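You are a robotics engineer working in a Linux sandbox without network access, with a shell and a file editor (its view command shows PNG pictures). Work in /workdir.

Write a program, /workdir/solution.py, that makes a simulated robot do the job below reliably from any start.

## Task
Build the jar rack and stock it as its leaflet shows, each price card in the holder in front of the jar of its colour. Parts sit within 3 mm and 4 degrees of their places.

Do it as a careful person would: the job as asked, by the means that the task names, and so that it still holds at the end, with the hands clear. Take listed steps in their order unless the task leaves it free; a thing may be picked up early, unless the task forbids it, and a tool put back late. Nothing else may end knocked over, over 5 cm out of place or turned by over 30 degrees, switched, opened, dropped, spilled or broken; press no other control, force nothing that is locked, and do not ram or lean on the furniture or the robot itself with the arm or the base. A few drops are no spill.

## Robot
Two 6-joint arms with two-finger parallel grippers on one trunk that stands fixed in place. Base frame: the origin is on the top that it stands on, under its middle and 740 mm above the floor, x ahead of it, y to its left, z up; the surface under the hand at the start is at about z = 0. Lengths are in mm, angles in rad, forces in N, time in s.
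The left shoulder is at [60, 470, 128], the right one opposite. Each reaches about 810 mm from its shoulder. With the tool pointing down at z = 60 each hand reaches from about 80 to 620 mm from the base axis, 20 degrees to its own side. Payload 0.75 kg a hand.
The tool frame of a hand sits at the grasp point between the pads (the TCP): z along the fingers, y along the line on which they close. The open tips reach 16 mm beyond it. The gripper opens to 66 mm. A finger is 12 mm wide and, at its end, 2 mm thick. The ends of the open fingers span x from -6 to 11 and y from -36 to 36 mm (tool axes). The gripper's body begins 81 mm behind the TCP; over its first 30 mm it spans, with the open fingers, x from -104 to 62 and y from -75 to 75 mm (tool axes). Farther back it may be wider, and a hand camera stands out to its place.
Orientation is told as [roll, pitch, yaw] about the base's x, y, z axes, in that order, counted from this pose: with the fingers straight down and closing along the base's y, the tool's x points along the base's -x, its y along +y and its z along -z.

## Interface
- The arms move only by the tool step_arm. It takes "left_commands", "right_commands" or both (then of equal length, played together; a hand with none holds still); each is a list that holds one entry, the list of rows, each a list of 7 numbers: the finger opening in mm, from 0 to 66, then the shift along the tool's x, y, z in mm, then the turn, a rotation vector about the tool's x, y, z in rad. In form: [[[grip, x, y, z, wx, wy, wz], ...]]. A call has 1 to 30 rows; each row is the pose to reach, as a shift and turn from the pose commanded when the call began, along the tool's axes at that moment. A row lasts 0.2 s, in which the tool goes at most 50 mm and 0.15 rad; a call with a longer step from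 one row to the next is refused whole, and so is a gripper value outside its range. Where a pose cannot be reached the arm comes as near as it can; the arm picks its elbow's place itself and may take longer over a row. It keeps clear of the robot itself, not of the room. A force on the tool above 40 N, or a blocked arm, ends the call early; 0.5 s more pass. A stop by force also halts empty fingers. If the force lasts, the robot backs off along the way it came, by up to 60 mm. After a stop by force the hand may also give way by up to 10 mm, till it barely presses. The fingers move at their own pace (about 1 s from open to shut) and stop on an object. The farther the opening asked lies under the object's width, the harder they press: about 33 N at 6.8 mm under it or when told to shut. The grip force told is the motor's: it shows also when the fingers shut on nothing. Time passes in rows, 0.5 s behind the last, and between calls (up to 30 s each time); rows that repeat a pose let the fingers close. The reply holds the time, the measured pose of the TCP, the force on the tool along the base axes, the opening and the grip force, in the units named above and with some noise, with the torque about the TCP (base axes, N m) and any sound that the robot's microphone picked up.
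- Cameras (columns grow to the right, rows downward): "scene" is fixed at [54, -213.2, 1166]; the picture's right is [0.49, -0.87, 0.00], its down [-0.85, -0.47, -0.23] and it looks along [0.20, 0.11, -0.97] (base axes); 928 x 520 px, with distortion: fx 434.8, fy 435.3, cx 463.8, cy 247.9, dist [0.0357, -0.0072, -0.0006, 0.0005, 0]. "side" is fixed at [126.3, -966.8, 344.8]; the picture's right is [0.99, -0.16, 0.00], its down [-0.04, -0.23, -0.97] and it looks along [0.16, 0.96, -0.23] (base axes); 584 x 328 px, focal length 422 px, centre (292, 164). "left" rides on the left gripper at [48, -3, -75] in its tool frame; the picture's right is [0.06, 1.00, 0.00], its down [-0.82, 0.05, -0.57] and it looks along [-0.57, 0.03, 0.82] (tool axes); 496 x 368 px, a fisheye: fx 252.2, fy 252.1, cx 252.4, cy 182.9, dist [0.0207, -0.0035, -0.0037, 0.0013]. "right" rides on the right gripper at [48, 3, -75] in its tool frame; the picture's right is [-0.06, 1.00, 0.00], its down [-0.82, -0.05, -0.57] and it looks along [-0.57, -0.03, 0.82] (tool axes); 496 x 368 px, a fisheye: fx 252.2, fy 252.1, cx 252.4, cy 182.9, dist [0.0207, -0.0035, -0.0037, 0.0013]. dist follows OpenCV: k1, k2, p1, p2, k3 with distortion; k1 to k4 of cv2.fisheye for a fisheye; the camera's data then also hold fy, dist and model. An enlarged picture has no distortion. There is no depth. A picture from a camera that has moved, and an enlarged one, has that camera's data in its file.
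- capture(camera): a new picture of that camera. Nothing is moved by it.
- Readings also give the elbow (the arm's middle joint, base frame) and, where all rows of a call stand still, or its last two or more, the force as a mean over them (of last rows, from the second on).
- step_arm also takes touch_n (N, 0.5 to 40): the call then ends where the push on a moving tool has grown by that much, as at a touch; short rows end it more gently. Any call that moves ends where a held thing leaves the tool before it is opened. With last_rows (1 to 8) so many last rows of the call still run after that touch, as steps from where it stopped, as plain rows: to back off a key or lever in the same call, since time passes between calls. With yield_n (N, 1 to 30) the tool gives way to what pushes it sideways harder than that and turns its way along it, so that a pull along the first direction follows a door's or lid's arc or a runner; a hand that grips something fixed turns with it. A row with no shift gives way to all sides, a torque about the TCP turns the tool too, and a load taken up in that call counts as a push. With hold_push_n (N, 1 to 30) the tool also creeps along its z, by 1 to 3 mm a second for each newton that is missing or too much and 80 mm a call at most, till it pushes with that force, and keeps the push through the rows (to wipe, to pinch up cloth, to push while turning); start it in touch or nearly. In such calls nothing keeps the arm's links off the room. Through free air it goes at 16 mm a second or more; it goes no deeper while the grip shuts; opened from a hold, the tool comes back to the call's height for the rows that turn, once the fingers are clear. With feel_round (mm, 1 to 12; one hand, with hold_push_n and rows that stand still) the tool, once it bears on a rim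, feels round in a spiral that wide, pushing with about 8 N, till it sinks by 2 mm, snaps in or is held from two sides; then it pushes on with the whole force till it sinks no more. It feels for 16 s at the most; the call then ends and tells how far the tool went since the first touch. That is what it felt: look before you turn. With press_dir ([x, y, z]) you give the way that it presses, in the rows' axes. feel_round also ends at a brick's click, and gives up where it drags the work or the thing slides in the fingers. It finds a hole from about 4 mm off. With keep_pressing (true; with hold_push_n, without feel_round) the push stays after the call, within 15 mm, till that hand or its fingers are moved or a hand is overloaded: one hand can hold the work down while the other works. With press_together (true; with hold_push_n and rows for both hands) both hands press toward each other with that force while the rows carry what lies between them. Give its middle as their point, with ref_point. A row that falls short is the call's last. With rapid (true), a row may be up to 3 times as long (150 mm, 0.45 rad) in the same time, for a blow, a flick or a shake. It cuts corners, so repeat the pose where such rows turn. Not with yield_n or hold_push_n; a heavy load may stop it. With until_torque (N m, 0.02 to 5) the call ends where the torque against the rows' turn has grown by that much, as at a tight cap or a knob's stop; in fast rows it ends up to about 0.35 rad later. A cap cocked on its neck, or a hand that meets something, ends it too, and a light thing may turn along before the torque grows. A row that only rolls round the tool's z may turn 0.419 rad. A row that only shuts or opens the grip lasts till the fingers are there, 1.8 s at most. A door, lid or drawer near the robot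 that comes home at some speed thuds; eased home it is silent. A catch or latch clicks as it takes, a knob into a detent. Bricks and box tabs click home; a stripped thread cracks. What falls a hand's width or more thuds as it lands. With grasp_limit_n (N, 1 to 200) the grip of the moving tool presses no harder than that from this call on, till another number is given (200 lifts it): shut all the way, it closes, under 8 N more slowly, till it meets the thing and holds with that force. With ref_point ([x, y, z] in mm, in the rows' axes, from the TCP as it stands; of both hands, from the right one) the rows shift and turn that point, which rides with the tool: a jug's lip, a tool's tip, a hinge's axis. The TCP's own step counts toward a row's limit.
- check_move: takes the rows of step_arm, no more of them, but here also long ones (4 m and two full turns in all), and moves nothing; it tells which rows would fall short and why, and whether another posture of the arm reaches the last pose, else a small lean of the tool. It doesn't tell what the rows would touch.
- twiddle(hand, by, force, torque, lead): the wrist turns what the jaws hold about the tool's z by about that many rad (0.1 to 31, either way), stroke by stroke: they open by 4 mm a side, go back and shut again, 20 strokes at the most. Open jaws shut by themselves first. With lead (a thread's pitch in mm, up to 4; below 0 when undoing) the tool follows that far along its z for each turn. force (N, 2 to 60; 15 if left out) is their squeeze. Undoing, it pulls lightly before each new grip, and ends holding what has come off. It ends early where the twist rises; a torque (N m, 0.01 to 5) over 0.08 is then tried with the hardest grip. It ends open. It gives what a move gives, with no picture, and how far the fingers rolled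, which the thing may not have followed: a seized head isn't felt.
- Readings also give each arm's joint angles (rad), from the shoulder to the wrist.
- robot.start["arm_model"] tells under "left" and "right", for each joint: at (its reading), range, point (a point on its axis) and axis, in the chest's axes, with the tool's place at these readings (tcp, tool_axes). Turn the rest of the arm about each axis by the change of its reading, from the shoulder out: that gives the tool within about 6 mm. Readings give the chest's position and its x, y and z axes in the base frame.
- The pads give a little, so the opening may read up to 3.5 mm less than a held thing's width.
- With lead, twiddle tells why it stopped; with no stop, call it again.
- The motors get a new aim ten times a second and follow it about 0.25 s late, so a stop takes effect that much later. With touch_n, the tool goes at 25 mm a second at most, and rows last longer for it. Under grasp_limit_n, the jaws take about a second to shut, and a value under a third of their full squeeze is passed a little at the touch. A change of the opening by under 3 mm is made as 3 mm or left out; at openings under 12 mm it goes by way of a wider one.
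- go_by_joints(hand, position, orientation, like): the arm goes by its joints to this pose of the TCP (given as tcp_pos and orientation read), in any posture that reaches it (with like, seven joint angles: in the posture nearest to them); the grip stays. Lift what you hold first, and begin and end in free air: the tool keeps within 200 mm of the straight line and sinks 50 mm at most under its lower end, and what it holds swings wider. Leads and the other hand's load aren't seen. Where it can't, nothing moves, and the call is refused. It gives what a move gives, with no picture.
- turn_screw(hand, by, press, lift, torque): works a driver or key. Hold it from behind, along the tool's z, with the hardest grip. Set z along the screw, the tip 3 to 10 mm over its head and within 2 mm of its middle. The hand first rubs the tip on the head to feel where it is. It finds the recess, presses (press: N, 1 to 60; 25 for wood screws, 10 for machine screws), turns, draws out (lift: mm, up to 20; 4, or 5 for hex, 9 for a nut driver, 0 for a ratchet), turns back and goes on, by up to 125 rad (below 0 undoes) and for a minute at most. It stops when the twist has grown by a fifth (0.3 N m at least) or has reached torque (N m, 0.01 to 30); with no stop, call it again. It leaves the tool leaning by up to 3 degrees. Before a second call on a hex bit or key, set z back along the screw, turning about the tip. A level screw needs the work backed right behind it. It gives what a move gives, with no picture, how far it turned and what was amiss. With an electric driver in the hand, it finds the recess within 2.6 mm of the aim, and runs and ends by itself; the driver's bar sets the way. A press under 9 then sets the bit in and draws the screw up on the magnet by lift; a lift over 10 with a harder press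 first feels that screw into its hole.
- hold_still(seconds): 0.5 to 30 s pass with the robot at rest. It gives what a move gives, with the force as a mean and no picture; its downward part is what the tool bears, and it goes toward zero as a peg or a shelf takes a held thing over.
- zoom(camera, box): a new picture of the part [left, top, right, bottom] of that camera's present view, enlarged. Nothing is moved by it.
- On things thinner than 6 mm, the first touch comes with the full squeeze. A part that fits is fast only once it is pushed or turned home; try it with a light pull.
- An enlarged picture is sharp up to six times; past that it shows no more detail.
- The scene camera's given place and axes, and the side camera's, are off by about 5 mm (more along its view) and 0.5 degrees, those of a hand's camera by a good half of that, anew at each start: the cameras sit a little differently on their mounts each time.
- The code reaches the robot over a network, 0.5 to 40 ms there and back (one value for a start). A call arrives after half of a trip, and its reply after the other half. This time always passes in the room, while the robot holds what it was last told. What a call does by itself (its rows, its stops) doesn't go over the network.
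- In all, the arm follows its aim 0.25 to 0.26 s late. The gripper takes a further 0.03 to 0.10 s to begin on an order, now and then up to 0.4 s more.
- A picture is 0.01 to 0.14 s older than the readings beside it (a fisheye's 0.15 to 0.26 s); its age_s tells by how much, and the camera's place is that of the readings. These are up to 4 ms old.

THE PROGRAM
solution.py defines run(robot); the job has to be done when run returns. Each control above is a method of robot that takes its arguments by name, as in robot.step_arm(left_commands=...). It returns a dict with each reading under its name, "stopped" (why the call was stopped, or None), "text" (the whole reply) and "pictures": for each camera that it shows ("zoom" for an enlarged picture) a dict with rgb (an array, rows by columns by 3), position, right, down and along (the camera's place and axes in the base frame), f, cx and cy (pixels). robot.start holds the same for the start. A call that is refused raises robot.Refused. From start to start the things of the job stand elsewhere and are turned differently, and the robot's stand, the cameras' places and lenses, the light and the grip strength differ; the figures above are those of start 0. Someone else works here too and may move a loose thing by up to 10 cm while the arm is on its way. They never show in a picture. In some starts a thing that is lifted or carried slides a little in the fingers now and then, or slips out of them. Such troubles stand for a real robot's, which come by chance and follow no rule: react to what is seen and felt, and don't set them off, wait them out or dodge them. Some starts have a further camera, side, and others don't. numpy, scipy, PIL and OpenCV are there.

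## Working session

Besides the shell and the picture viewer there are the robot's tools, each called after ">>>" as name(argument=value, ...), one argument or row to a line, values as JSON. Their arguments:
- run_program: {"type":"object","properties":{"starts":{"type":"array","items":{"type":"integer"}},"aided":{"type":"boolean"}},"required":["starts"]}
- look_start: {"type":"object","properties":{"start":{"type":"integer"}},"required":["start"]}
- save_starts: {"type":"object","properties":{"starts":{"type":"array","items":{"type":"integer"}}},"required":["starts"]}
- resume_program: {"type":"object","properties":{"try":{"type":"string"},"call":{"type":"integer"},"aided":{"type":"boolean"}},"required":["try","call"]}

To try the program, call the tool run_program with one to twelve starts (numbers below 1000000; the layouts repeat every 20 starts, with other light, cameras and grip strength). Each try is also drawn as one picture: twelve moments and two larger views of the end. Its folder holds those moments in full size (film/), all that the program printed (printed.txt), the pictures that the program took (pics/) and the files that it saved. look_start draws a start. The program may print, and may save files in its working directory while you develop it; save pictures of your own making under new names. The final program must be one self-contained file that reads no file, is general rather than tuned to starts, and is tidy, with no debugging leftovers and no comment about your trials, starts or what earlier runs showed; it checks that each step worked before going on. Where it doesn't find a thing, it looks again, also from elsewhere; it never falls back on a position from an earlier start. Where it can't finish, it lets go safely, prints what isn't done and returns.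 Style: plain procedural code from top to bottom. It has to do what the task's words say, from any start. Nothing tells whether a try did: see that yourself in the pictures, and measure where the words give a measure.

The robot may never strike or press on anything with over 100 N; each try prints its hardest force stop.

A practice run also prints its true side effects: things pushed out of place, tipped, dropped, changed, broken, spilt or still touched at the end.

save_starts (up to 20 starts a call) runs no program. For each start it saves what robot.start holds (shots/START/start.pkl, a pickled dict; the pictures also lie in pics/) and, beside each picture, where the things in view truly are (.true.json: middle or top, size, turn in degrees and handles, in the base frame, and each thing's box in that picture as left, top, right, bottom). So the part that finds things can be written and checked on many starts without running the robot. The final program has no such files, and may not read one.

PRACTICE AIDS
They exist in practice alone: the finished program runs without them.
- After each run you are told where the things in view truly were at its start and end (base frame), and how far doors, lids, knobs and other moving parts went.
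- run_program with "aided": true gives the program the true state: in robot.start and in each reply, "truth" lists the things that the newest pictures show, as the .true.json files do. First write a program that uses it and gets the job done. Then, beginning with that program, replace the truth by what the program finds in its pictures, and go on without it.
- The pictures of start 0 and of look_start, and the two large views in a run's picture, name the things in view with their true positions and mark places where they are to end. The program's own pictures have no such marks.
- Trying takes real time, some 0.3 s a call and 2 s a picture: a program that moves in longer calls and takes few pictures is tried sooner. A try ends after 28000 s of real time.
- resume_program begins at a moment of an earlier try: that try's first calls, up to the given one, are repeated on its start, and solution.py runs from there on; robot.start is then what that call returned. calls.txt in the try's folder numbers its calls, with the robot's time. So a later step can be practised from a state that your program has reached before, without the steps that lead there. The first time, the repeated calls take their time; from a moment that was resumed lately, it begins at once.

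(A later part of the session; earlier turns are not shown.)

View /workdir/pics/ov0.png

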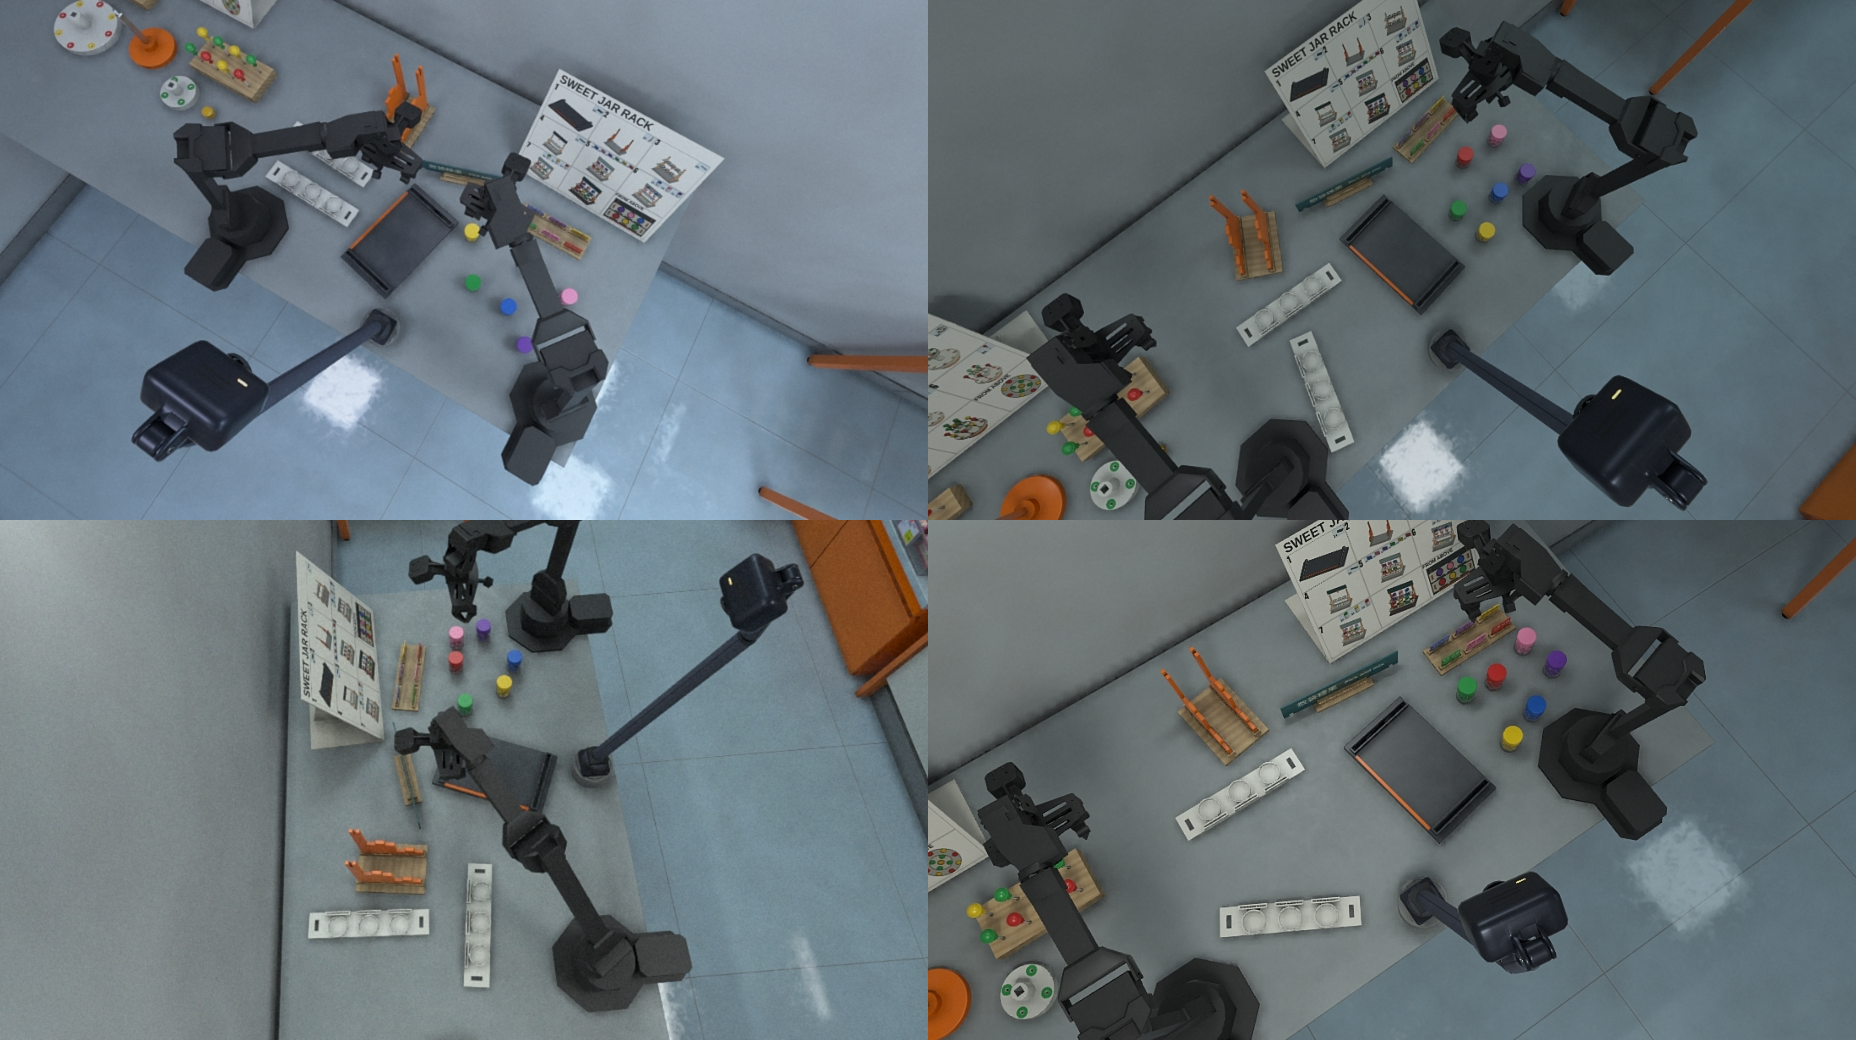

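View /workdir/pics/ov4.png

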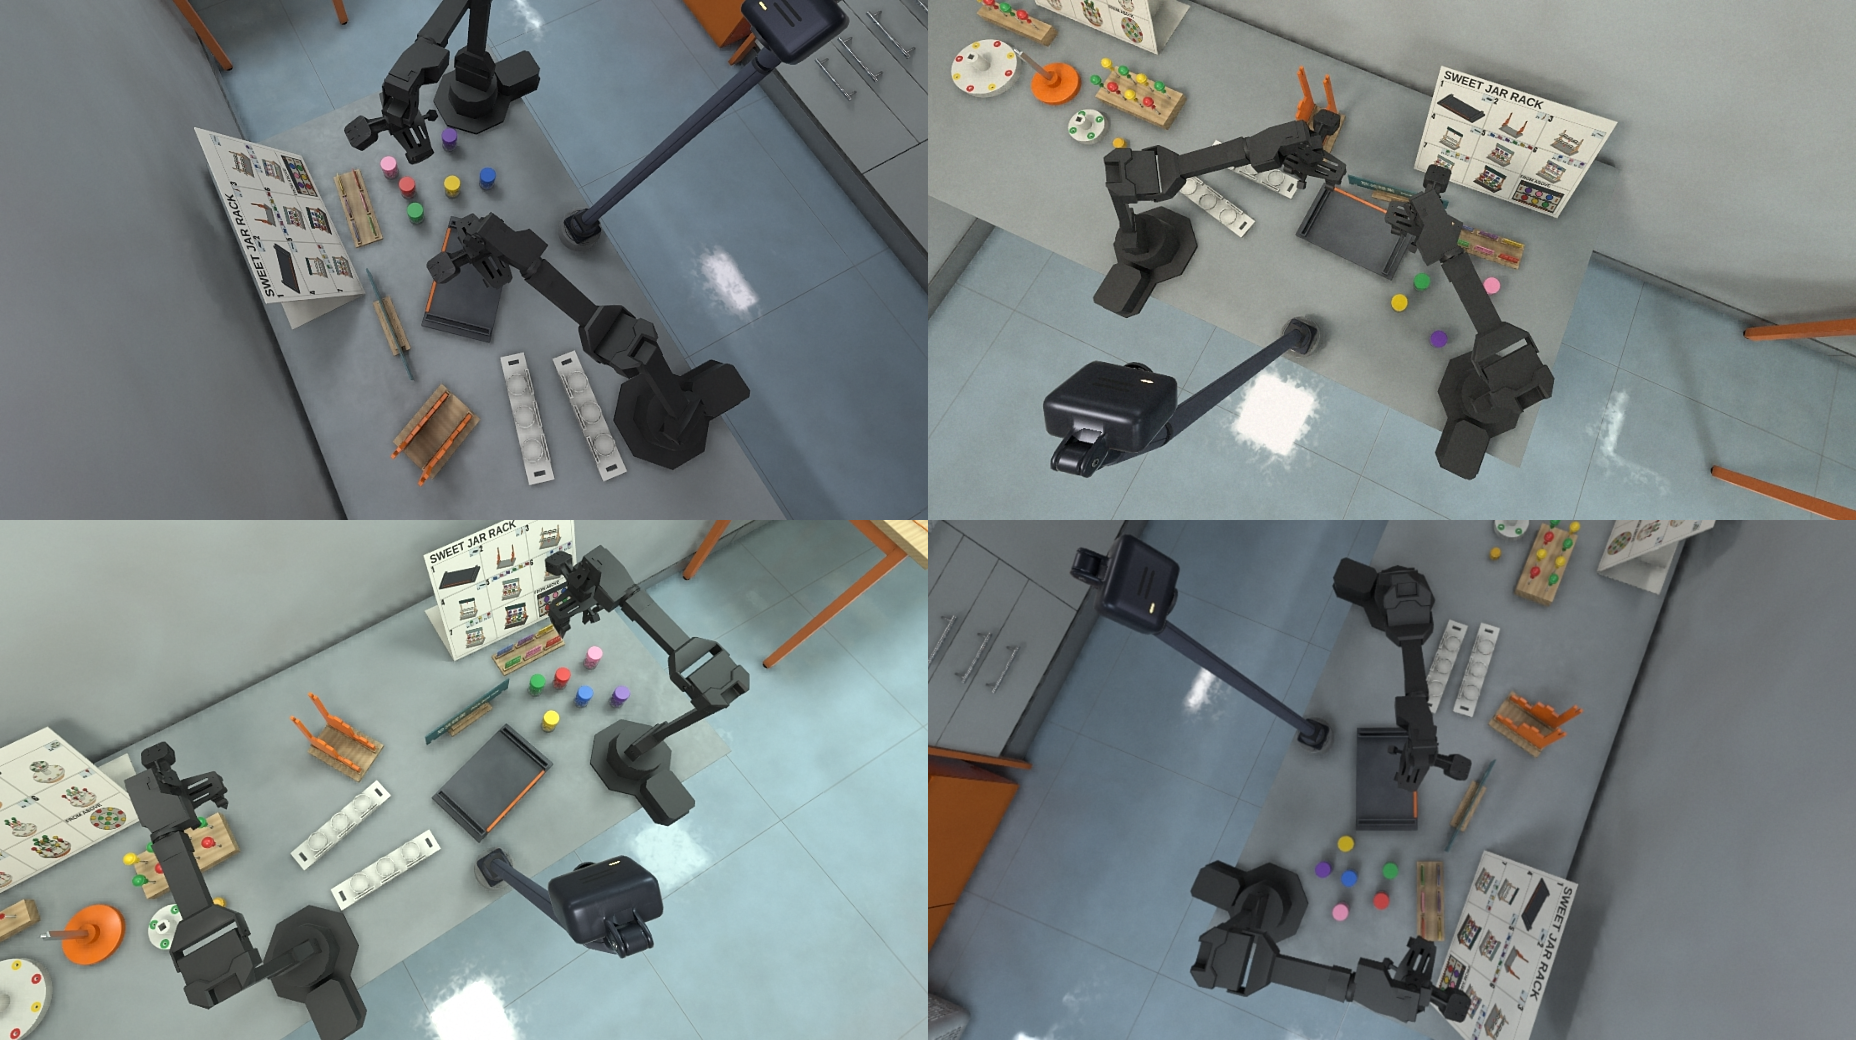

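```bash
cd /workdir; python3 -c "
import json,glob,pickle
import numpy as np
for s in range(20):
    T={}
    for f in sorted(glob.glob(f'shots/{s}/pics/*.true.json')):
        for t in json.load(open(f))['things']:
            T[(t['name'],tuple(t['centre']))]=t
    S=pickle.load(open(f'shots/{s}/start.pkl','rb'))
    def g(n): return ' '.join('(%d,%d,%d)'%(T[k]['centre'][0],T[k]['centre'][1],T[k]['yaw']) for k in sorted(T) if n in k[0])
    print(s,'B',g('base'),'P',g('panel'),'S',g('shelf'),'sg',g('sign'),'c',g('pink price'))
    print('    cam',S['pictures']['scene']['position'].round(),int(S['pictures']['scene']['f']),'side' in S['pictures'],'L',np.round(S['left_tcp_pos']),'R',np.round(S['right_tcp_pos']),S['chest position'],S['arm_model']['left']['point'][1],set(k[0] for k in T if not any(w in k[0] for w in ['sweet','price','shelf','sign','panel','base'])) or '')
"
```

```text
0 B (227,83,167) P (535,226,-90) (535,296,-90) S (219,369,-92) (344,392,-94) sg (475,19,-73) c (435,-268,-90)
    cam [  54. -213. 1166.] 434 True L [328. 129. 214.] R [ 326. -135.  244.] [-0.1, 0.1, 127.9] [60.0, 470.0, 0.0] 
1 B (257,-76,-174) P (506,165,-120) (542,226,-120) S (133,295,162) (346,224,-95) sg (489,-82,-103) c (454,-365,-83)
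    cam [  83.  120. 1146.] 447 True L [396. 469. 287.] R [ 345. -358.  293.] [-0.1, 0.2, 127.9] [60.0, 470.0, 0.0] 
2 B (245,-20,157) P (517,178,-97) (526,247,-97) S (326,360,83) (581,339,-3) sg (472,-17,-80) c (430,-315,-100)
    cam [ 378.  558. 1441.] 595 True L [352.  27. 213.] R [ 300. -291.  334.] [0.0, -0.0, 127.9] [60.0, 470.0, 0.0] 
3 B (238,-155,-170) P (558,171,-81) (569,102,-81) S (126,233,61) (401,187,-91) sg (482,-115,-96) c (404,-420,-90)
    cam [-112.  139. 1472.] 720 True L [396. 470. 274.] R [ 357. -385.  280.] [0.1, 0.3, 128.0] [60.0, 470.0, 0.0] 
4 B (303,-20,49) P (519,295,-68) (545,230,-68) S (206,388,83) (336,328,-105) sg (526,-1,-93) c (455,-315,-97)
    cam [ 441.  205. 1186.] 480 True L [288.   5. 212.] R [ 316. -273.  280.] [0.1, 0.1, 128.0] [60.0, 470.0, 0.0] 
5 B (317,-7,88) P (530,259,-86) (535,190,-86) S (230,402,77) (361,338,-93) sg (454,-68,-82) c (399,-342,-85)
    cam [  32. -234. 1167.] 444 True L [340.  90. 213.] R [ 300. -185.  251.] [0.1, -0.1, 128.0] [60.0, 470.0, 0.0] 
6 B (194,-120,-75) P (460,202,-62) (493,140,-62) S (140,228,-89) (299,272,-78) sg (388,-160,-84) c (453,-417,-92)
    cam [ -68.  130. 1196.] 469 True L [396. 469. 240.] R [ 368. -434.  246.] [-0.2, -0.2, 128.0] [60.0, 470.0, 0.0] 
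7 B (229,-33,112) P (524,225,-104) (541,292,-104) S (255,333,-89) (351,360,-86) sg (469,-19,-97) c (444,-303,-68)
    cam [ 299. -154. 1199.] 426 True L [288.   4. 212.] R [ 441. -402.  238.] [-0.1, -0.0, 128.0] [60.0, 470.0, 0.0] 
8 B (223,-2,-168) P (539,200,-105) (557,267,-105) S (216,377,96) (363,351,-100) sg (476,-47,-82) c (394,-305,-89)
    cam [ 153.  341. 1162.] 419 True L [345.  73. 213.] R [ 284. -211.  292.] [0.1, 0.2, 128.2] [60.0, 470.0, 0.0] 
9 B (254,-64,129) P (514,122,-97) (523,192,-97) S (197,260,-107) (337,275,-80) sg (471,-102,-98) c (443,-368,-95)
    cam [ -29.   40. 1159.] 689 True L [396. 471. 274.] R [ 278. -398.  279.] [0.1, 0.1, 127.9] [60.0, 470.0, 0.0] 
10 B (204,-25,96) P (502,255,-63) (534,192,-63) S (172,292,-101) (325,352,-71) sg (420,-13,-66) c (447,-284,-117)
    cam [  40.   52. 1179.] 597 True L [288.  -4. 212.] R [ 367. -464.  270.] [0.2, 0.1, 128.0] [60.0, 470.0, 0.0] 
11 B (202,-193,5) P (493,143,-110) (517,209,-110) S (240,-1,7) (306,224,-87) sg (537,-72,-58) c (448,-432,-68)
    cam [   2.  132. 1201.] 549 True L [396. 470. 277.] R [ 288. -338.  282.] [0.0, -0.1, 127.8] [60.0, 470.0, 0.0] 
12 B (213,-208,144) P (489,109,-69) (514,44,-69) S (162,135,-85) (316,152,-108) sg (502,-178,-68) c (443,-534,-85)
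    cam [-108. -492. 1521.] 720 True L [395. 469. 203.] R [ 274. -316.  346.] [0.0, 0.1, 128.0] [60.0, 470.0, 0.0] 
13 B (351,-10,-89) P (516,266,-85) (522,196,-85) S (151,87,96) (374,427,-153) sg (503,-77,-85) c (447,-342,-87)
    cam [  59. -193. 1188.] 469 True L [338.  99. 235.] R [ 300. -186.  273.] [0.1, 0.0, 128.0] [60.0, 470.0, 0.0] 
14 B (337,-30,-90) P (484,191,-110) (507,257,-110) S (122,162,-100) (259,305,-84) sg (462,-16,-88) c (411,-303,-85)
    cam [-206.  -13. 1455.] 720 True L [348.  50. 211.] R [ 341. -294.  268.] [0.1, -0.3, 127.9] [60.0, 470.0, 0.0] 
15 B (311,-136,6) P (548,165,-65) (578,101,-65) S (123,193,152) (384,163,-81) sg (522,-123,-90) c (444,-406,-80)
    cam [  77.   21. 1169.] 641 True L [395. 470. 203.] R [ 260. -328.  338.] [-0.0, -0.1, 128.1] [60.0, 470.0, 0.0] 
16 B (258,-41,-177) P (449,308,-71) (471,241,-71) S (172,230,83) (275,386,-91) sg (457,2,-88) c (392,-295,-82)
    cam [  24.  170. 1154.] 465 True L [289.   8. 212.] R [ 382. -352.  243.] [-0.1, 0.0, 127.9] [60.0, 470.0, 0.0] 
17 B (304,-48,-174) P (476,259,-66) (504,195,-66) S (193,265,-88) (304,343,-78) sg (510,-24,-89) c (419,-351,-81)
    cam [-124.   58. 1124.] 709 True L [346.  65. 212.] R [ 341. -241.  242.] [0.2, 0.1, 128.0] [60.0, 470.0, 0.0] 
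18 B (226,-27,61) P (478,256,-63) (510,193,-63) S (218,369,79) (323,335,-89) sg (456,-79,-77) c (405,-337,-93)
    cam [ 305.   92. 1191.] 435 True L [352.  25. 214.] R [ 308. -397.  314.] [-0.0, 0.1, 128.0] [60.0, 470.0, 0.0] 
19 B (208,-196,166) P (502,108,-86) (506,39,-86) S (221,133,-79) (341,154,-97) sg (437,-204,-83) c (431,-553,-82)
    cam [ -11.  113. 1198.] 572 True L [395. 471. 203.] R [ 362. -374.  311.] [-0.1, 0.1, 128.1] [60.0, 470.0, 0.0] 
```

```bash
cd /workdir; cat > solution.py <<'EOF'
import numpy as np, cv2, pickle
def run(robot):
    def z(cam,box,name):
        r=robot.zoom(camera=cam,box=box)
        p=r['pictures']['zoom']
        print(name,{k:(v if k!='rgb' else v.shape) for k,v in p.items()})
        cv2.imwrite(name+'.png',p['rgb'][:,:,::-1])
        return r
    r=z('scene',[340,0,520,150],'leaf')
    print(r['text'])
    z('scene',[350,50,430,110],'leaf1')
    z('scene',[410,20,490,80],'leaf2')
    z('scene',[430,50,520,110],'leaf3')
    z('scene',[400,190,550,320],'base')
    z('scene',[270,180,370,290],'panels')
    z('scene',[300,255,440,400],'shelves')
    z('scene',[360,80,540,220],'sign')
    print(robot.start.get('truth'))
    print([a for a in dir(robot) if not a.startswith('__')])
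EOF
```

```text
(no output)
```

>>> run_program(
  starts=[1],
  aided=true,
)

```text
start 1: the program ran to its end; ended at 0 s after 8 calls; force stops 0; side effects: none; picture: runs/002_start1/film.png
truly, at the start (base frame, mm): jar rack base middle [257.0, -76.0, 15.0], turned -174.0 degrees; stepped side panel middle [542.0, 226.0, 104.0], turned -120.0 degrees; stepped side panel middle [506.0, 165.0, 104.0], turned -120.0 degrees; jar shelf middle [133.0, 295.0, 9.0], turned 162.0 degrees; jar shelf middle [346.0, 224.0, 9.0], turned -95.0 degrees; rack sign middle [489.0, -82.0, 36.0], turned -103.0 degrees; red sweet jar middle [338.0, -371.0, 30.0], turned -147.0 degrees; red price card middle [462.0, -433.0, 25.0], turned -83.0 degrees; yellow sweet jar middle [152.0, -269.0, 30.0], turned -115.0 degrees; yellow price card middle [504.0, -428.0, 25.0], turned -83.0 degrees; green sweet jar middle [242.0, -255.0, 30.0], turned -108.0 degrees; green price card middle [446.0, -298.0, 25.0], turned -83.0 degrees; purple sweet jar middle [198.0, -459.0, 30.0], turned -178.0 degrees; purple price card middle [496.0, -360.0, 25.0], turned -83.0 degrees; pink sweet jar middle [326.0, -481.0, 30.0], turned -121.0 degrees; pink price card middle [454.0, -365.0, 25.0], turned -83.0 degrees
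truly, at the end (base frame, mm): jar rack base middle [257.0, -76.0, 15.0], turned -174.0 degrees; stepped side panel middle [542.0, 226.0, 104.0], turned -120.0 degrees; stepped side panel middle [506.0, 165.0, 104.0], turned -120.0 degrees; jar shelf middle [133.0, 295.0, 9.0], turned 162.0 degrees; jar shelf middle [346.0, 224.0, 9.0], turned -95.0 degrees; rack sign middle [489.0, -82.0, 36.0], turned -103.0 degrees; red sweet jar middle [338.0, -371.0, 30.0], turned -147.0 degrees; red price card middle [462.0, -433.0, 25.0], turned -83.0 degrees; yellow sweet jar middle [152.0, -269.0, 30.0], turned -115.0 degrees; yellow price card middle [504.0, -428.0, 25.0], turned -83.0 degrees; green sweet jar middle [242.0, -255.0, 30.0], turned -108.0 degrees; green price card middle [446.0, -298.0, 25.0], turned -83.0 degrees; purple sweet jar middle [198.0, -459.0, 30.0], turned -178.0 degrees; purple price card middle [496.0, -360.0, 25.0], turned -83.0 degrees; pink sweet jar middle [326.0, -481.0, 30.0], turned -121.0 degrees; pink price card middle [454.0, -365.0, 25.0], turned -83.0 degrees
664 , -0.7477,  0.    ]), 'down': array([-0.7273,  0.646 , -0.2317]), 'along': array([ 0.1732, -0.1539, -0.9728]), 'f': 1667.0, 'cx': 515.2, 'cy': 621.8, 'age_s': 0.102, 'rgb': (518, 928, 3)}
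[{'name': 'jar rack base', 'centre': [257.0, -76.0, 15.0], 'size': [290.0, 170.0, 30.0], 'yaw': -174.0, 'tilt': 0, 'foot_top_z': [0.0, 30.0]}, {'name': 'stepped side panel', 'centre': [542.0, 226.0, 104.0], 'size': [8.0, 150.0, 187.0], 'yaw': -120.0, 'tilt': 0, 'foot_top_z': [10.0, 197.0]}, {'name': 'stepped side panel', 'centre': [506.0, 165.0, 104.0], 'size': [8.0, 150.0, 187.0], 'yaw': -120.0, 'tilt': 0, 'foot_top_z': [10.0, 197.0]}, {'name': 'jar shelf', 'centre': [133.0, 295.0, 9.0], 'size': [280.0, 58.0, 18.0], 'yaw': 162.0, 'tilt': 0, 'foot_top_z': [0.0, 18.0]}, {'name': 'jar shelf', 'centre': [346.0, 224.0, 9.0], 'size': [280.0, 58.0, 18.0], 'yaw': -95.0, 'tilt': 0, 'foot_top_z': [0.0, 18.0]}, {'name': 'rack sign', 'centre': [489.0, -82.0, 36.0], 'size': [280.0, 4.0, 55.0], 'yaw': -103.0, 'tilt': 0, 'foot_top_z': [8.0, 63.0]}, {'name': 'red sweet jar', 'centre': [338.0, -371.0, 30.0], 'size': [41.0, 41.0, 60.0], 'yaw': -147.0, 'tilt': 0, 'foot_top_z': [0.0, 60.0]}, {'name': 'red price card', 'centre': [462.0, -433.0, 25.0], 'size': [50.0, 2.0, 34.0], 'yaw': -83.0, 'tilt': 4, 'foot_top_z': [8.0, 42.0]}, {'name': 'yellow sweet jar', 'centre': [152.0, -269.0, 30.0], 'size': [41.0, 41.0, 60.0], 'yaw': -115.0, 'tilt': 0, 'foot_top_z': [0.0, 60.0]}, {'name': 'yellow price card', 'centre': [504.0, -428.0, 25.0], 'size': [50.0, 2.0, 34.0], 'yaw': -83.0, 'tilt': 4, 'foot_top_z': [8.0, 42.0]}, {'name': 'green sweet jar', 'centre': [242.0, -255.0, 30.0], 'size': [41.0, 41.0, 60.0], 'yaw': -108.0, 'tilt': 0, 'foot_top_z': [0.0, 60.0]}, {'name': 'green price card', 'centre': [446.0, -298.0, 25.0], 'size': [50.0, 2.0, 34.0], 'yaw': -83.0, 'tilt': 4, 'foot_top_z': [8.0, 42.0]}, {'name': 'purple sweet jar', 'centre': [198.0, -459.0, 30.0], 'size': [41.0, 41.0, 60.0], 'yaw': -178.0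, 'tilt': 0, 'foot_top_z': [0.0, 60.0]}, {'name': 'purple price card', 'centre': [496.0, -360.0, 25.0], 'size': [50.0, 2.0, 34.0], 'yaw': -83.0, 'tilt': 4, 'foot_top_z': [8.0, 42.0]}, {'name': 'pink sweet jar', 'centre': [326.0, -481.0, 30.0], 'size': [41.0, 41.0, 60.0], 'yaw': -121.0, 'tilt': 0, 'foot_top_z': [0.0, 60.0]}, {'name': 'pink price card', 'centre': [454.0, -365.0, 25.0], 'size': [50.0, 2.0, 34.0], 'yaw': -83.0, 'tilt': 4, 'foot_top_z': [8.0, 42.0]}]
['Refused', '_answer', '_n', 'start']
```

```bash
cd /workdir; ls -R runs | head -50; head -c 2500 runs/002_start1/printed.txt; cat runs/002_start1/calls.txt
```

```text
runs:
002_start1

runs/002_start1:
base.png
calls.txt
film
film.png
leaf.png
leaf1.png
leaf2.png
leaf3.png
panels.png
pics
printed.txt
shelves.png
sign.png
solution.py

runs/002_start1/film:
00_0s.png
01_0s.png
02_0s.png
03_0s.png
04_0s.png
05_0s.png
06_0s.png
07_0s.png
08_0s.png
09_0s.png
10_0s.png
11_0s.png

runs/002_start1/pics:
000_left.json
000_left.png
000_right.json
000_right.png
000_scene.json
000_scene.png
000_side.json
000_side.png
001_zoom.json
001_zoom.png
002_zoom.json
002_zoom.png
003_zoom.json
003_zoom.png
004_zoom.json
004_zoom.png
leaf {'position': array([  82.6,  119.9, 1145.6]), 'right': array([-0.664 , -0.7477,  0.    ]), 'down': array([-0.7273,  0.646 , -0.2317]), 'along': array([ 0.1732, -0.1539, -0.9728]), 'f': 1570.0, 'cx': 582.1, 'cy': 860.1, 'age_s': 0.115, 'rgb': (518, 928, 3)}
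3.51 times; it has an f, cx and cy of its own
leaf1 {'position': array([  82.6,  119.9, 1145.6]), 'right': array([-0.664 , -0.7477,  0.    ]), 'down': array([-0.7273,  0.646 , -0.2317]), 'along': array([ 0.1732, -0.1539, -0.9728]), 'f': 3908.5, 'cx': 1105.9, 'cy': 1715.5, 'age_s': 0.112, 'rgb': (518, 928, 3)}
leaf2 {'position': array([  82.6,  119.9, 1145.6]), 'right': array([-0.664 , -0.7477,  0.    ]), 'down': array([-0.7273,  0.646 , -0.2317]), 'along': array([ 0.1732, -0.1539, -0.9728]), 'f': 3947.4, 'cx': 585.4, 'cy': 1991.0, 'age_s': 0.108, 'rgb': (518, 928, 3)}
leaf3 {'position': array([  82.6,  119.9, 1145.6]), 'right': array([-0.664 , -0.7477,  0.    ]), 'down': array([-0.7273,  0.646 , -0.2317]), 'along': array([ 0.1732, -0.1539, -0.9728]), 'f': 3925.0, 'cx': 366.1, 'cy': 1722.8, 'age_s': 0.105, 'rgb': (518, 928, 3)}
base {'position': array([  82.6,  119.9, 1145.6]), 'right': array([-0.664 , -0.7477,  0.    ]), 'down': array([-0.7273,  0.646 , -0.2317]), 'along': array([ 0.1732, -0.1539, -0.9728]), 'f': 1785.9, 'cx': 419.4, 'cy': 230.8, 'age_s': 0.102, 'rgb': (518, 928, 3)}
panels {'position': array([  82.6,  119.9, 1145.6]), 'right': array([-0.664 , -0.7477,  0.    ]), 'down': array([-0.7273,  0.646 , -0.2317]), 'along': array([ 0.1732, -0.1539, -0.9728]), 'f': 2113.3, 'cx': 1140.8, 'cy': 319.6, 'age_s': 0.109, 'rgb': (518, 928, 3)}
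shelves {'position': array([  82.6,  119.9, 1145.6]), 'right': array([-0.664 , -0.7477,  0.    ]), 'down': array([-0.7273,  0.646 , -0.2317]), 'along': array([ 0.1732, -0.1539, -0.9728]), 'f': 1605.4, 'cx': 799.6, 'cy': -25.5, 'age_s': 0.105, 'rgb': (518, 928, 3)}
sign {'position': array([  82.6,  119.9, 1145.6]), 'right': array([-0.664 , -0.7477,  0.    ]), 'down': array([-0.7273,  0.646 , -0.2317]), 'along': array([ 0.1732, -0.1539, -0.9728]), 'f': 1667.0, 'cx': 515.2, 'cy': 621.8, 'age_s': 0.102, 'rgb': (518, 928, 3)}
[{'name': 'jar rack base', 'centre': [257.0, -76.0, 15.0], 'size': [290.0, 170.0, 30.0], 'yaw': -174.0, 'tilt': 0, 'foot_top_z': [0.0, 30.0]}, {'name': 'stepped side panel', 'centre': [542.0, 226.0, 104.0], 'size': [8.0, 150.0, 187.0], 'yaw': -120.0, 'tilt': 0, 'foot_top_z': [10.0, 197.0]}, {'name': 'stepped side panel', 'centre': [506.0, 165.1 0.0 s zoom
2 0.1 s zoom
3 0.1 s zoom
4 0.1 s zoom
5 0.2 s zoom
6 0.2 s zoom
7 0.2 s zoom
8 0.3 s zoom
```

View /workdir/runs/002_start1/leaf.png

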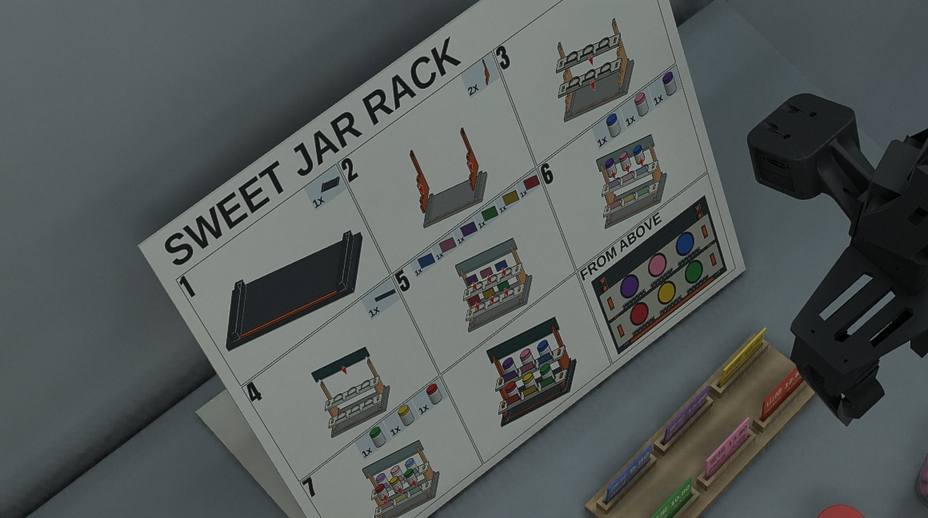

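View /workdir/runs/002_start1/film.png

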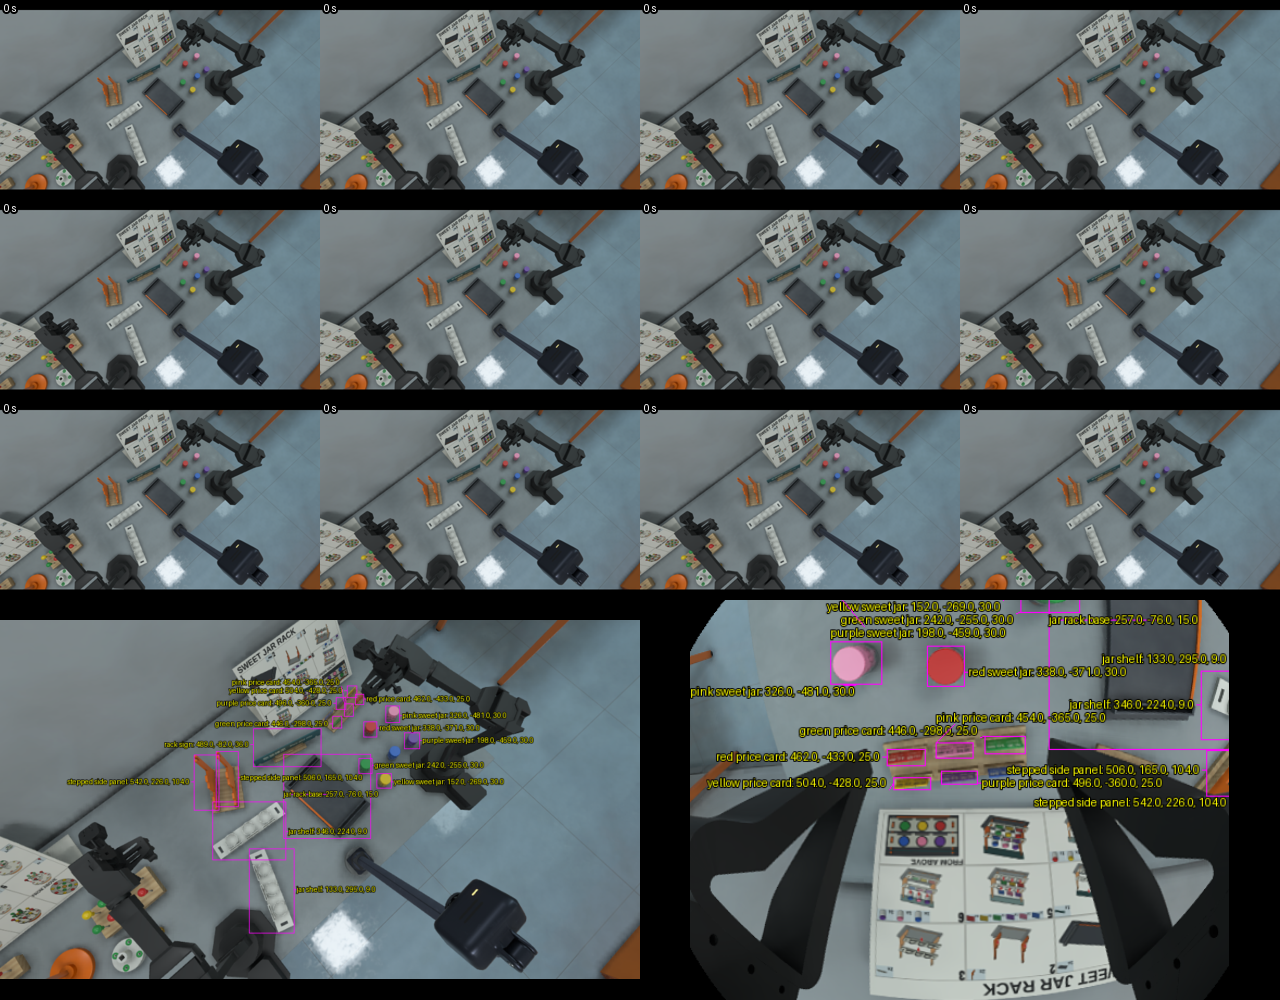

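View /workdir/runs/002_start1/leaf3.png

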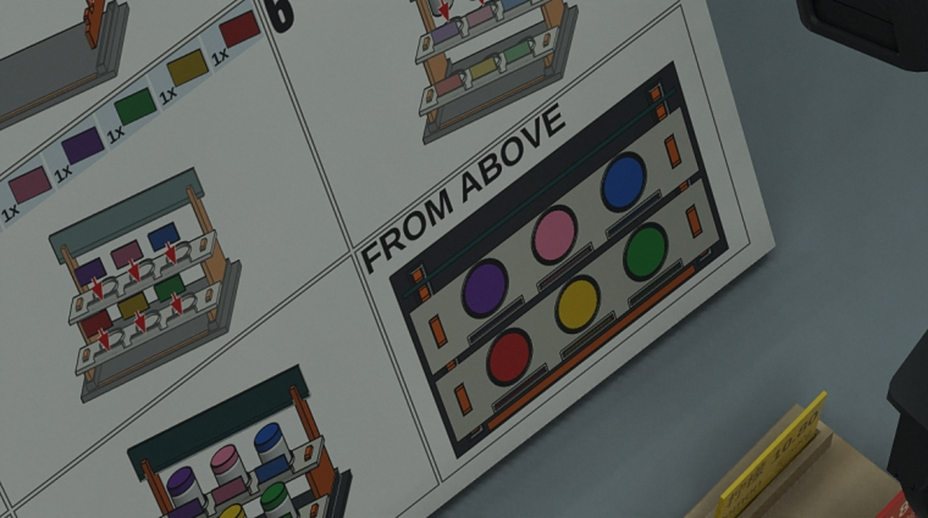

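```bash
cd /workdir/runs/002_start1; python3 -c "
import cv2,numpy as np
ims=[cv2.imread(n+'.png') for n in ['base','panels','shelves','sign']]
ims=[np.clip(i*1.5,0,255).astype('uint8') for i in ims]
cv2.imwrite('/workdir/pics/a.png',np.vstack([np.hstack(ims[:2]),np.hstack(ims[2:])]))
"
```

```text
(no output)
```

View /workdir/pics/a.png

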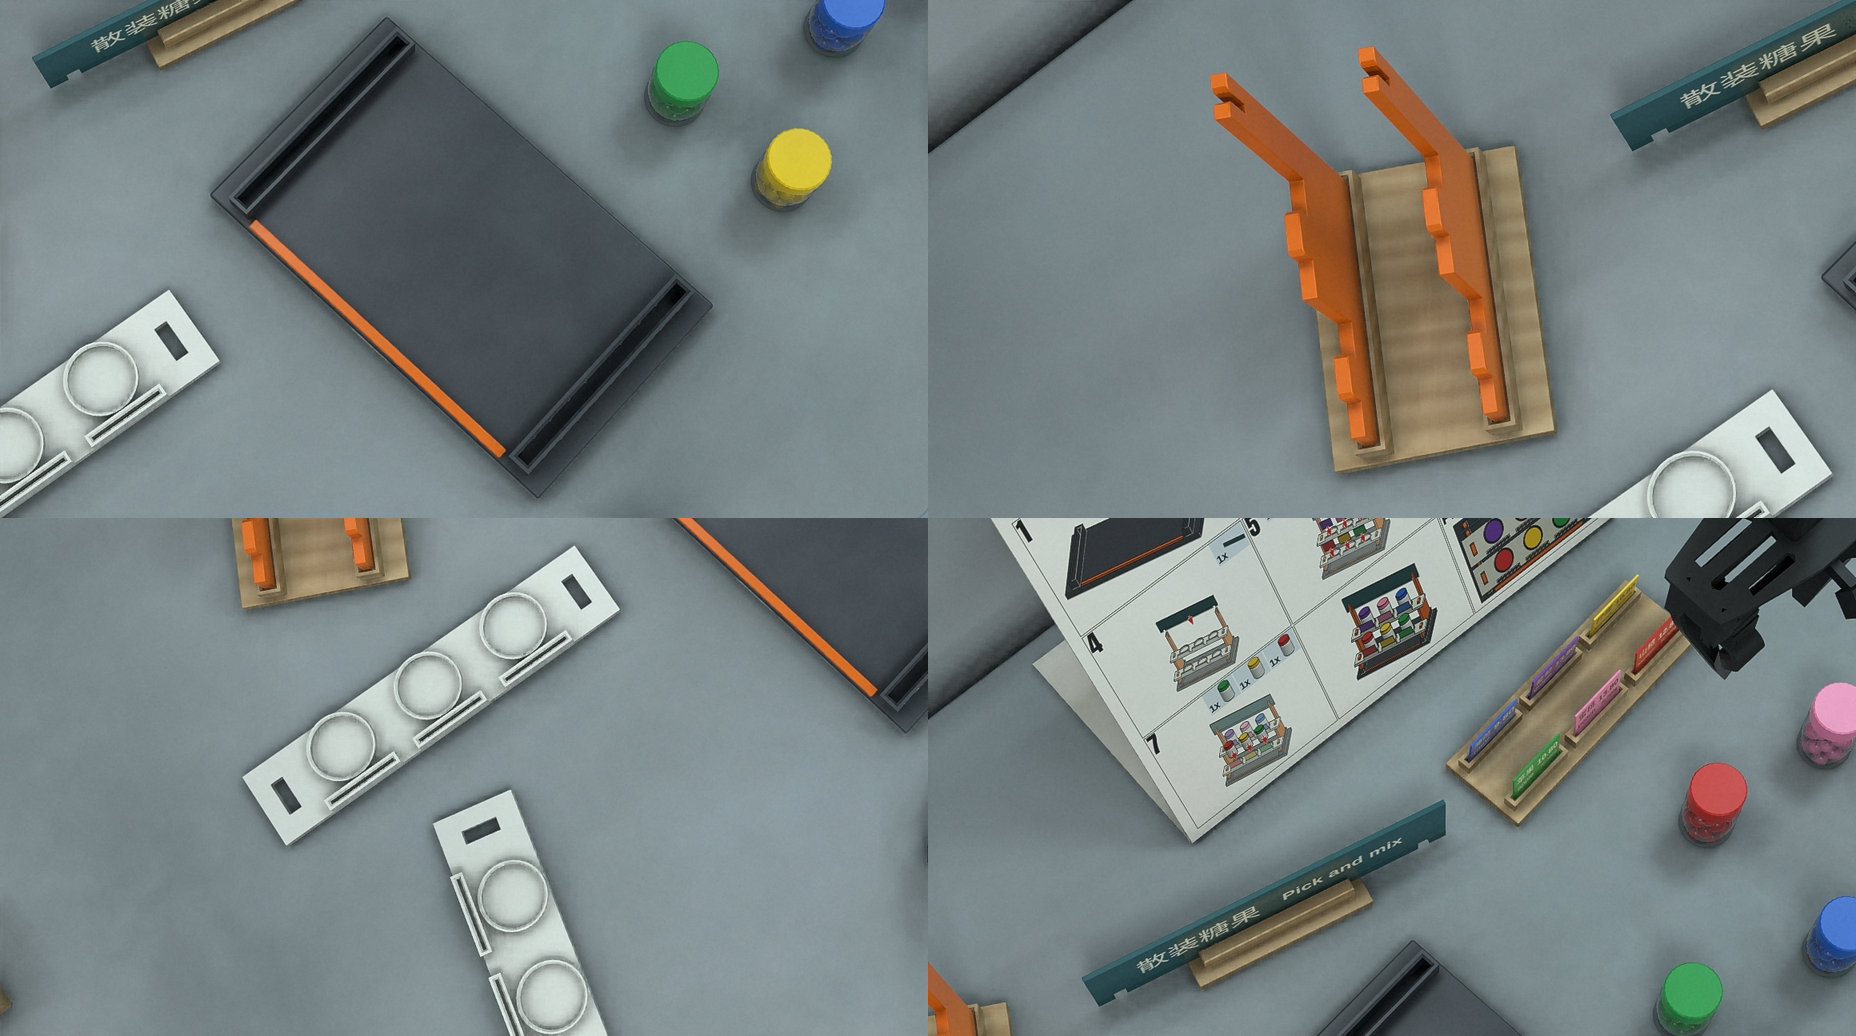

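```bash
mkdir -p /workdir/dev; cd /workdir; cat > dev/base0.py <<'EOF'
import numpy as np, cv2, pickle, time
from scipy.spatial.transform import Rotation as Rot
R0=np.diag([-1.,1,-1])
def rpy2R(o): return Rot.from_euler('xyz',o).as_matrix()@R0
def R2rpy(R): return Rot.from_matrix(R@R0.T).as_euler('xyz')
def rv(v): return Rot.from_rotvec(v).as_matrix()
def lg(R): return Rot.from_matrix(R).as_rotvec()
def Rz(a): return rv([0,0,a])
LOG=[]
class G: pass
def keep(r,tag):
    d={k:v for k,v in r.items() if k not in('pictures',)}
    d['tag']=tag
    LOG.append(d)
def pose(r,h): return np.array(r[h+'_tcp_pos']),rpy2R(r[h+'_orientation'])
def init(robot):
    G.robot=robot; G.r=robot.start; G.cmd={h:pose(robot.start,h) for h in('left','right')}; G.grip={'left':66,'right':66}; G.n=0
def move(h,p,R,grip=None,step=40,astep=0.13,hold=1,**kw):
    if grip is not None: G.grip[h]=grip
    p=np.array(p,float)
    while True:
        p0,Q=G.cmd[h]
        d=Q.T@(p-p0); w=lg(Q.T@R)
        n=max(1,int(np.ceil(max(np.linalg.norm(d)/step,np.linalg.norm(w)/astep))))
        m=min(n,30-hold)
        rows=[[G.grip[h],*(d*(i+1)/n),*(w*(i+1)/n)] for i in range(m)]
        rows+=[rows[-1]]*hold
        t=time.time()
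        r=G.robot.step_arm(**{h+'_commands':[[[float(x) for x in q] for q in rows]]},**kw)
        G.dt=time.time()-t
        G.r=r
        G.cmd[h]=(p0+Q@d*m/n,Q@rv(w*m/n))
        keep(r,('move',h,G.cmd[h]))
        if m==n or r['stopped']: return r
def snap(cam,name,box=None):
    t=time.time()
    r=G.robot.zoom(camera=cam,box=[float(b) for b in box]) if box is not None else G.robot.capture(camera=cam)
    p=r['pictures']['zoom' if box is not None else cam]
    p=dict(p); p['rgb']=np.array(p['rgb'])
    p['read']={k:v for k,v in G.r.items() if k not in('pictures','text')}
    p['cam']=cam
    pickle.dump(p,open(name+'.pkl','wb'))
    G.dt=time.time()-t
    return p
def err(h):
    p,R=pose(G.r,h); p0,Q=G.cmd[h]
    return np.round(p-p0,1),np.round(np.degrees(lg(R@Q.T)),2)
EOF
cat dev/base0.py > solution.py; cat >> solution.py <<'EOF'
def run(robot):
    init(robot)
    r=move('right',[300,-300,250],R0)
    print(G.dt,r['text'],list(r['pictures']),type(r['pictures']),err('right'))
    print({k:v for k,v in r.items() if k not in('pictures','text')})
    snap('right','a0'); print('snap',G.dt)
    snap('right','a1',[150,50,350,200]); print('snap',G.dt)
    r=robot.check_move(right_commands=[[[66,-400,0,0,0,0,0]]]); print(r)
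    for p in ([300,-250,250],[300,-250,200],[302,-250,200],[304,-250,200],[306,-250,200],[308,-250,200],[310,-250,200],[308,-250,200],[306,-250,200],[304,-250,200],[302,-250,200],[300,-250,200],
      [300,-248,200],[300,-246,200],[300,-244,200],[300,-242,200],[300,-244,200],[300,-246,200],[300,-248,200],[300,-250,200],[300,-250,198],[300,-250,196],[300,-250,194],[300,-250,192],[300,-250,194],[300,-250,196],[300,-250,198],[300,-250,200],[300,-250,202],[300,-250,204]):
        r=move('right',p,R0); print(p,'%.2f'%G.dt,r['time_s'],r['right_tcp_pos'],*err('right'),r['right_contact_force'])
    r=robot.hold_still(seconds=2); print(r['text'])
EOF
```

```text
(no output)
```

>>> run_program(
  starts=[1],
)

```text
start 1: the program ran to its end; ended at 32 s after 35 calls; force stops 0; side effects: none; picture: runs/003_start1/film.png
truly, at the start (base frame, mm): jar rack base middle [257.0, -76.0, 15.0], turned -174.0 degrees; stepped side panel middle [542.0, 226.0, 104.0], turned -120.0 degrees; stepped side panel middle [506.0, 165.0, 104.0], turned -120.0 degrees; jar shelf middle [133.0, 295.0, 9.0], turned 162.0 degrees; jar shelf middle [346.0, 224.0, 9.0], turned -95.0 degrees; rack sign middle [489.0, -82.0, 36.0], turned -103.0 degrees; red sweet jar middle [338.0, -371.0, 30.0], turned -147.0 degrees; red price card middle [462.0, -433.0, 25.0], turned -83.0 degrees; yellow sweet jar middle [152.0, -269.0, 30.0], turned -115.0 degrees; yellow price card middle [504.0, -428.0, 25.0], turned -83.0 degrees; green sweet jar middle [242.0, -255.0, 30.0], turned -108.0 degrees; green price card middle [446.0, -298.0, 25.0], turned -83.0 degrees; purple sweet jar middle [198.0, -459.0, 30.0], turned -178.0 degrees; purple price card middle [496.0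, -360.0, 25.0], turned -83.0 degrees; pink sweet jar middle [326.0, -481.0, 30.0], turned -121.0 degrees; pink price card middle [454.0, -365.0, 25.0], turned -83.0 degrees
truly, at the end (base frame, mm): jar rack base middle [257.0, -76.0, 15.0], turned -174.0 degrees; stepped side panel middle [542.0, 226.0, 104.0], turned -120.0 degrees; stepped side panel middle [506.0, 165.0, 104.0], turned -120.0 degrees; jar shelf middle [133.0, 295.0, 9.0], turned 162.0 degrees; jar shelf middle [346.0, 224.0, 9.0], turned -95.0 degrees; rack sign middle [489.0, -82.0, 36.0], turned -103.0 degrees; red sweet jar middle [338.0, -371.0, 30.0], turned -147.0 degrees; red price card middle [462.0, -433.0, 25.0], turned -83.0 degrees; yellow sweet jar middle [152.0, -269.0, 30.0], turned -115.0 degrees; yellow price card middle [504.0, -428.0, 25.0], turned -83.0 degrees; green sweet jar middle [242.0, -255.0, 30.0], turned -108.0 degrees; green price card middle [446.0, -298.0, 25.0], turned -83.0 degrees; purple sweet jar middle [198.0, -459.0, 30.0], turned -178.0 degrees; purple price card middle [496.0, -360.0, 25.0], turned -83.0 degrees; pink sweet jar middle [326.0, -481.0, 30.0], turned -121.0 degrees; pink price card middle [454.0, -365.0, 25.0], turned -83.0 degrees
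0.46  0.17  0.  ] [-2.0, -2.3, -2.3]
[300, -244, 200] 0.33 15.4 [299.4, -246.3, 198.2] [-0.6 -2.3 -1.8] [-0.4   0.11  0.  ] [-4.7, -4.5, -2.8]
[300, -242, 200] 0.33 16.4 [299.0, -243.8, 199.1] [-1.  -1.8 -0.9] [-0.29 -0.   -0.  ] [-4.4, -4.6, -4.4]
[300, -244, 200] 0.72 17.3 [299.2, -243.9, 199.1] [-0.8  0.1 -0.9] [-0.29 -0.   -0.  ] [-2.4, -1.4, -0.2]
[300, -246, 200] 0.37 18.2 [300.3, -244.7, 198.9] [ 0.3  1.3 -1.1] [-0.29 -0.   -0.  ] [1.9, 1.6, 0.0]
[300, -248, 200] 0.37 19.1 [300.7, -246.9, 197.6] [ 0.7  1.1 -2.4] [-0.52  0.23  0.  ] [4.1, 3.3, 0.5]
[300, -250, 200] 0.38 20.0 [300.6, -249.5, 196.5] [ 0.6  0.5 -3.5] [-0.69  0.4   0.  ] [5.8, 6.2, 2.2]
[300, -250, 198] 0.38 20.9 [300.9, -249.4, 195.8] [ 0.9  0.6 -2.2] [-0.57  0.29  0.  ] [5.5, 5.6, 2.6]
[300, -250, 196] 0.44 21.8 [300.8, -249.5, 193.6] [ 0.8  0.5 -2.4] [-0.57  0.29  0.  ] [6.0, 6.2, 4.1]
[300, -250, 194] 0.74 22.8 [300.5, -249.7, 192.0] [ 0.5  0.3 -2. ] [-0.57  0.29  0.  ] [5.8, 4.8, 4.0]
[300, -250, 192] 0.36 23.7 [300.3, -249.9, 190.0] [ 0.3  0.1 -2. ] [-0.52  0.23  0.  ] [5.1, 5.4, 3.4]
[300, -250, 194] 0.45 24.6 [300.3, -250.0, 190.0] [ 0.3  0.  -4. ] [-0.52  0.23  0.  ] [1.7, 1.7, -1.9]
[300, -250, 196] 0.53 25.5 [299.9, -250.5, 191.1] [-0.1 -0.5 -4.9] [-0.69  0.52  0.  ] [-1.1, 0.7, -4.8]
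[300, -250, 198] 0.52 26.4 [299.9, -250.5, 192.3] [-0.1 -0.5 -5.7] [-0.69  0.4  -0.05] [-0.1, -1.0, -5.2]
[300, -250, 200] 0.49 27.3 [300.1, -250.2, 194.9] [ 0.1 -0.2 -5.1] [-0.69  0.4  -0.05] [-0.3, -0.5, -5.1]
[300, -250, 202] 0.90 28.2 [300.1, -250.1, 197.0] [ 0.1 -0.1 -5. ] [-0.69  0.4  -0.05] [-0.6, -0.4, -5.3]
[300, -250, 204] 0.36 29.1 [299.7, -250.5, 197.5] [-0.3 -0.5 -6.5] [-0.8   0.57 -0.11] [1.0, 0.8, -4.7]
time_s: 31.6
left_tcp_pos: [396.5, 469.3, 287.6]
left_orientation: [0.002, 0.018, 0.0]
left_contact_force: [-1.2, -0.6, -1.0]
left_mean force: [-0.62, -0.03, -0.13]
left_wrist_torque: [0.01, -0.05, 0.02]
left_finger_gap: 66.1
left_grip_force: 0.1
left_joint angles: [0.003, -0.047, 0.0, 1.426, -0.002, 1.78, 0.002]
left_elbow: [106.0, 469.9, 430.1]
right_tcp_pos: [299.9, -250.6, 198.2]
right_orientation: [-0.014, 0.009, -0.002]
right_contact_force: [0.6, 0.2, -4.6]
right_mean force: [0.7, 0.76, -4.58]
right_wrist_torque: [0.19, -0.18, 0.0]
right_finger_gap: 66.1
right_grip_force: 0.1
right_joint angles: [0.744, -0.096, 0.0, 1.782, -0.003, 1.471, 0.744]
right_elbow: [81.9, -449.0, 432.1]
chest position: [-0.1, 0.2, 127.9]
chest axes: [[1.0, 0.0, 0.0], [0.0, 1.0, 0.0], [0.0, 0.0, 1.0]]
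```

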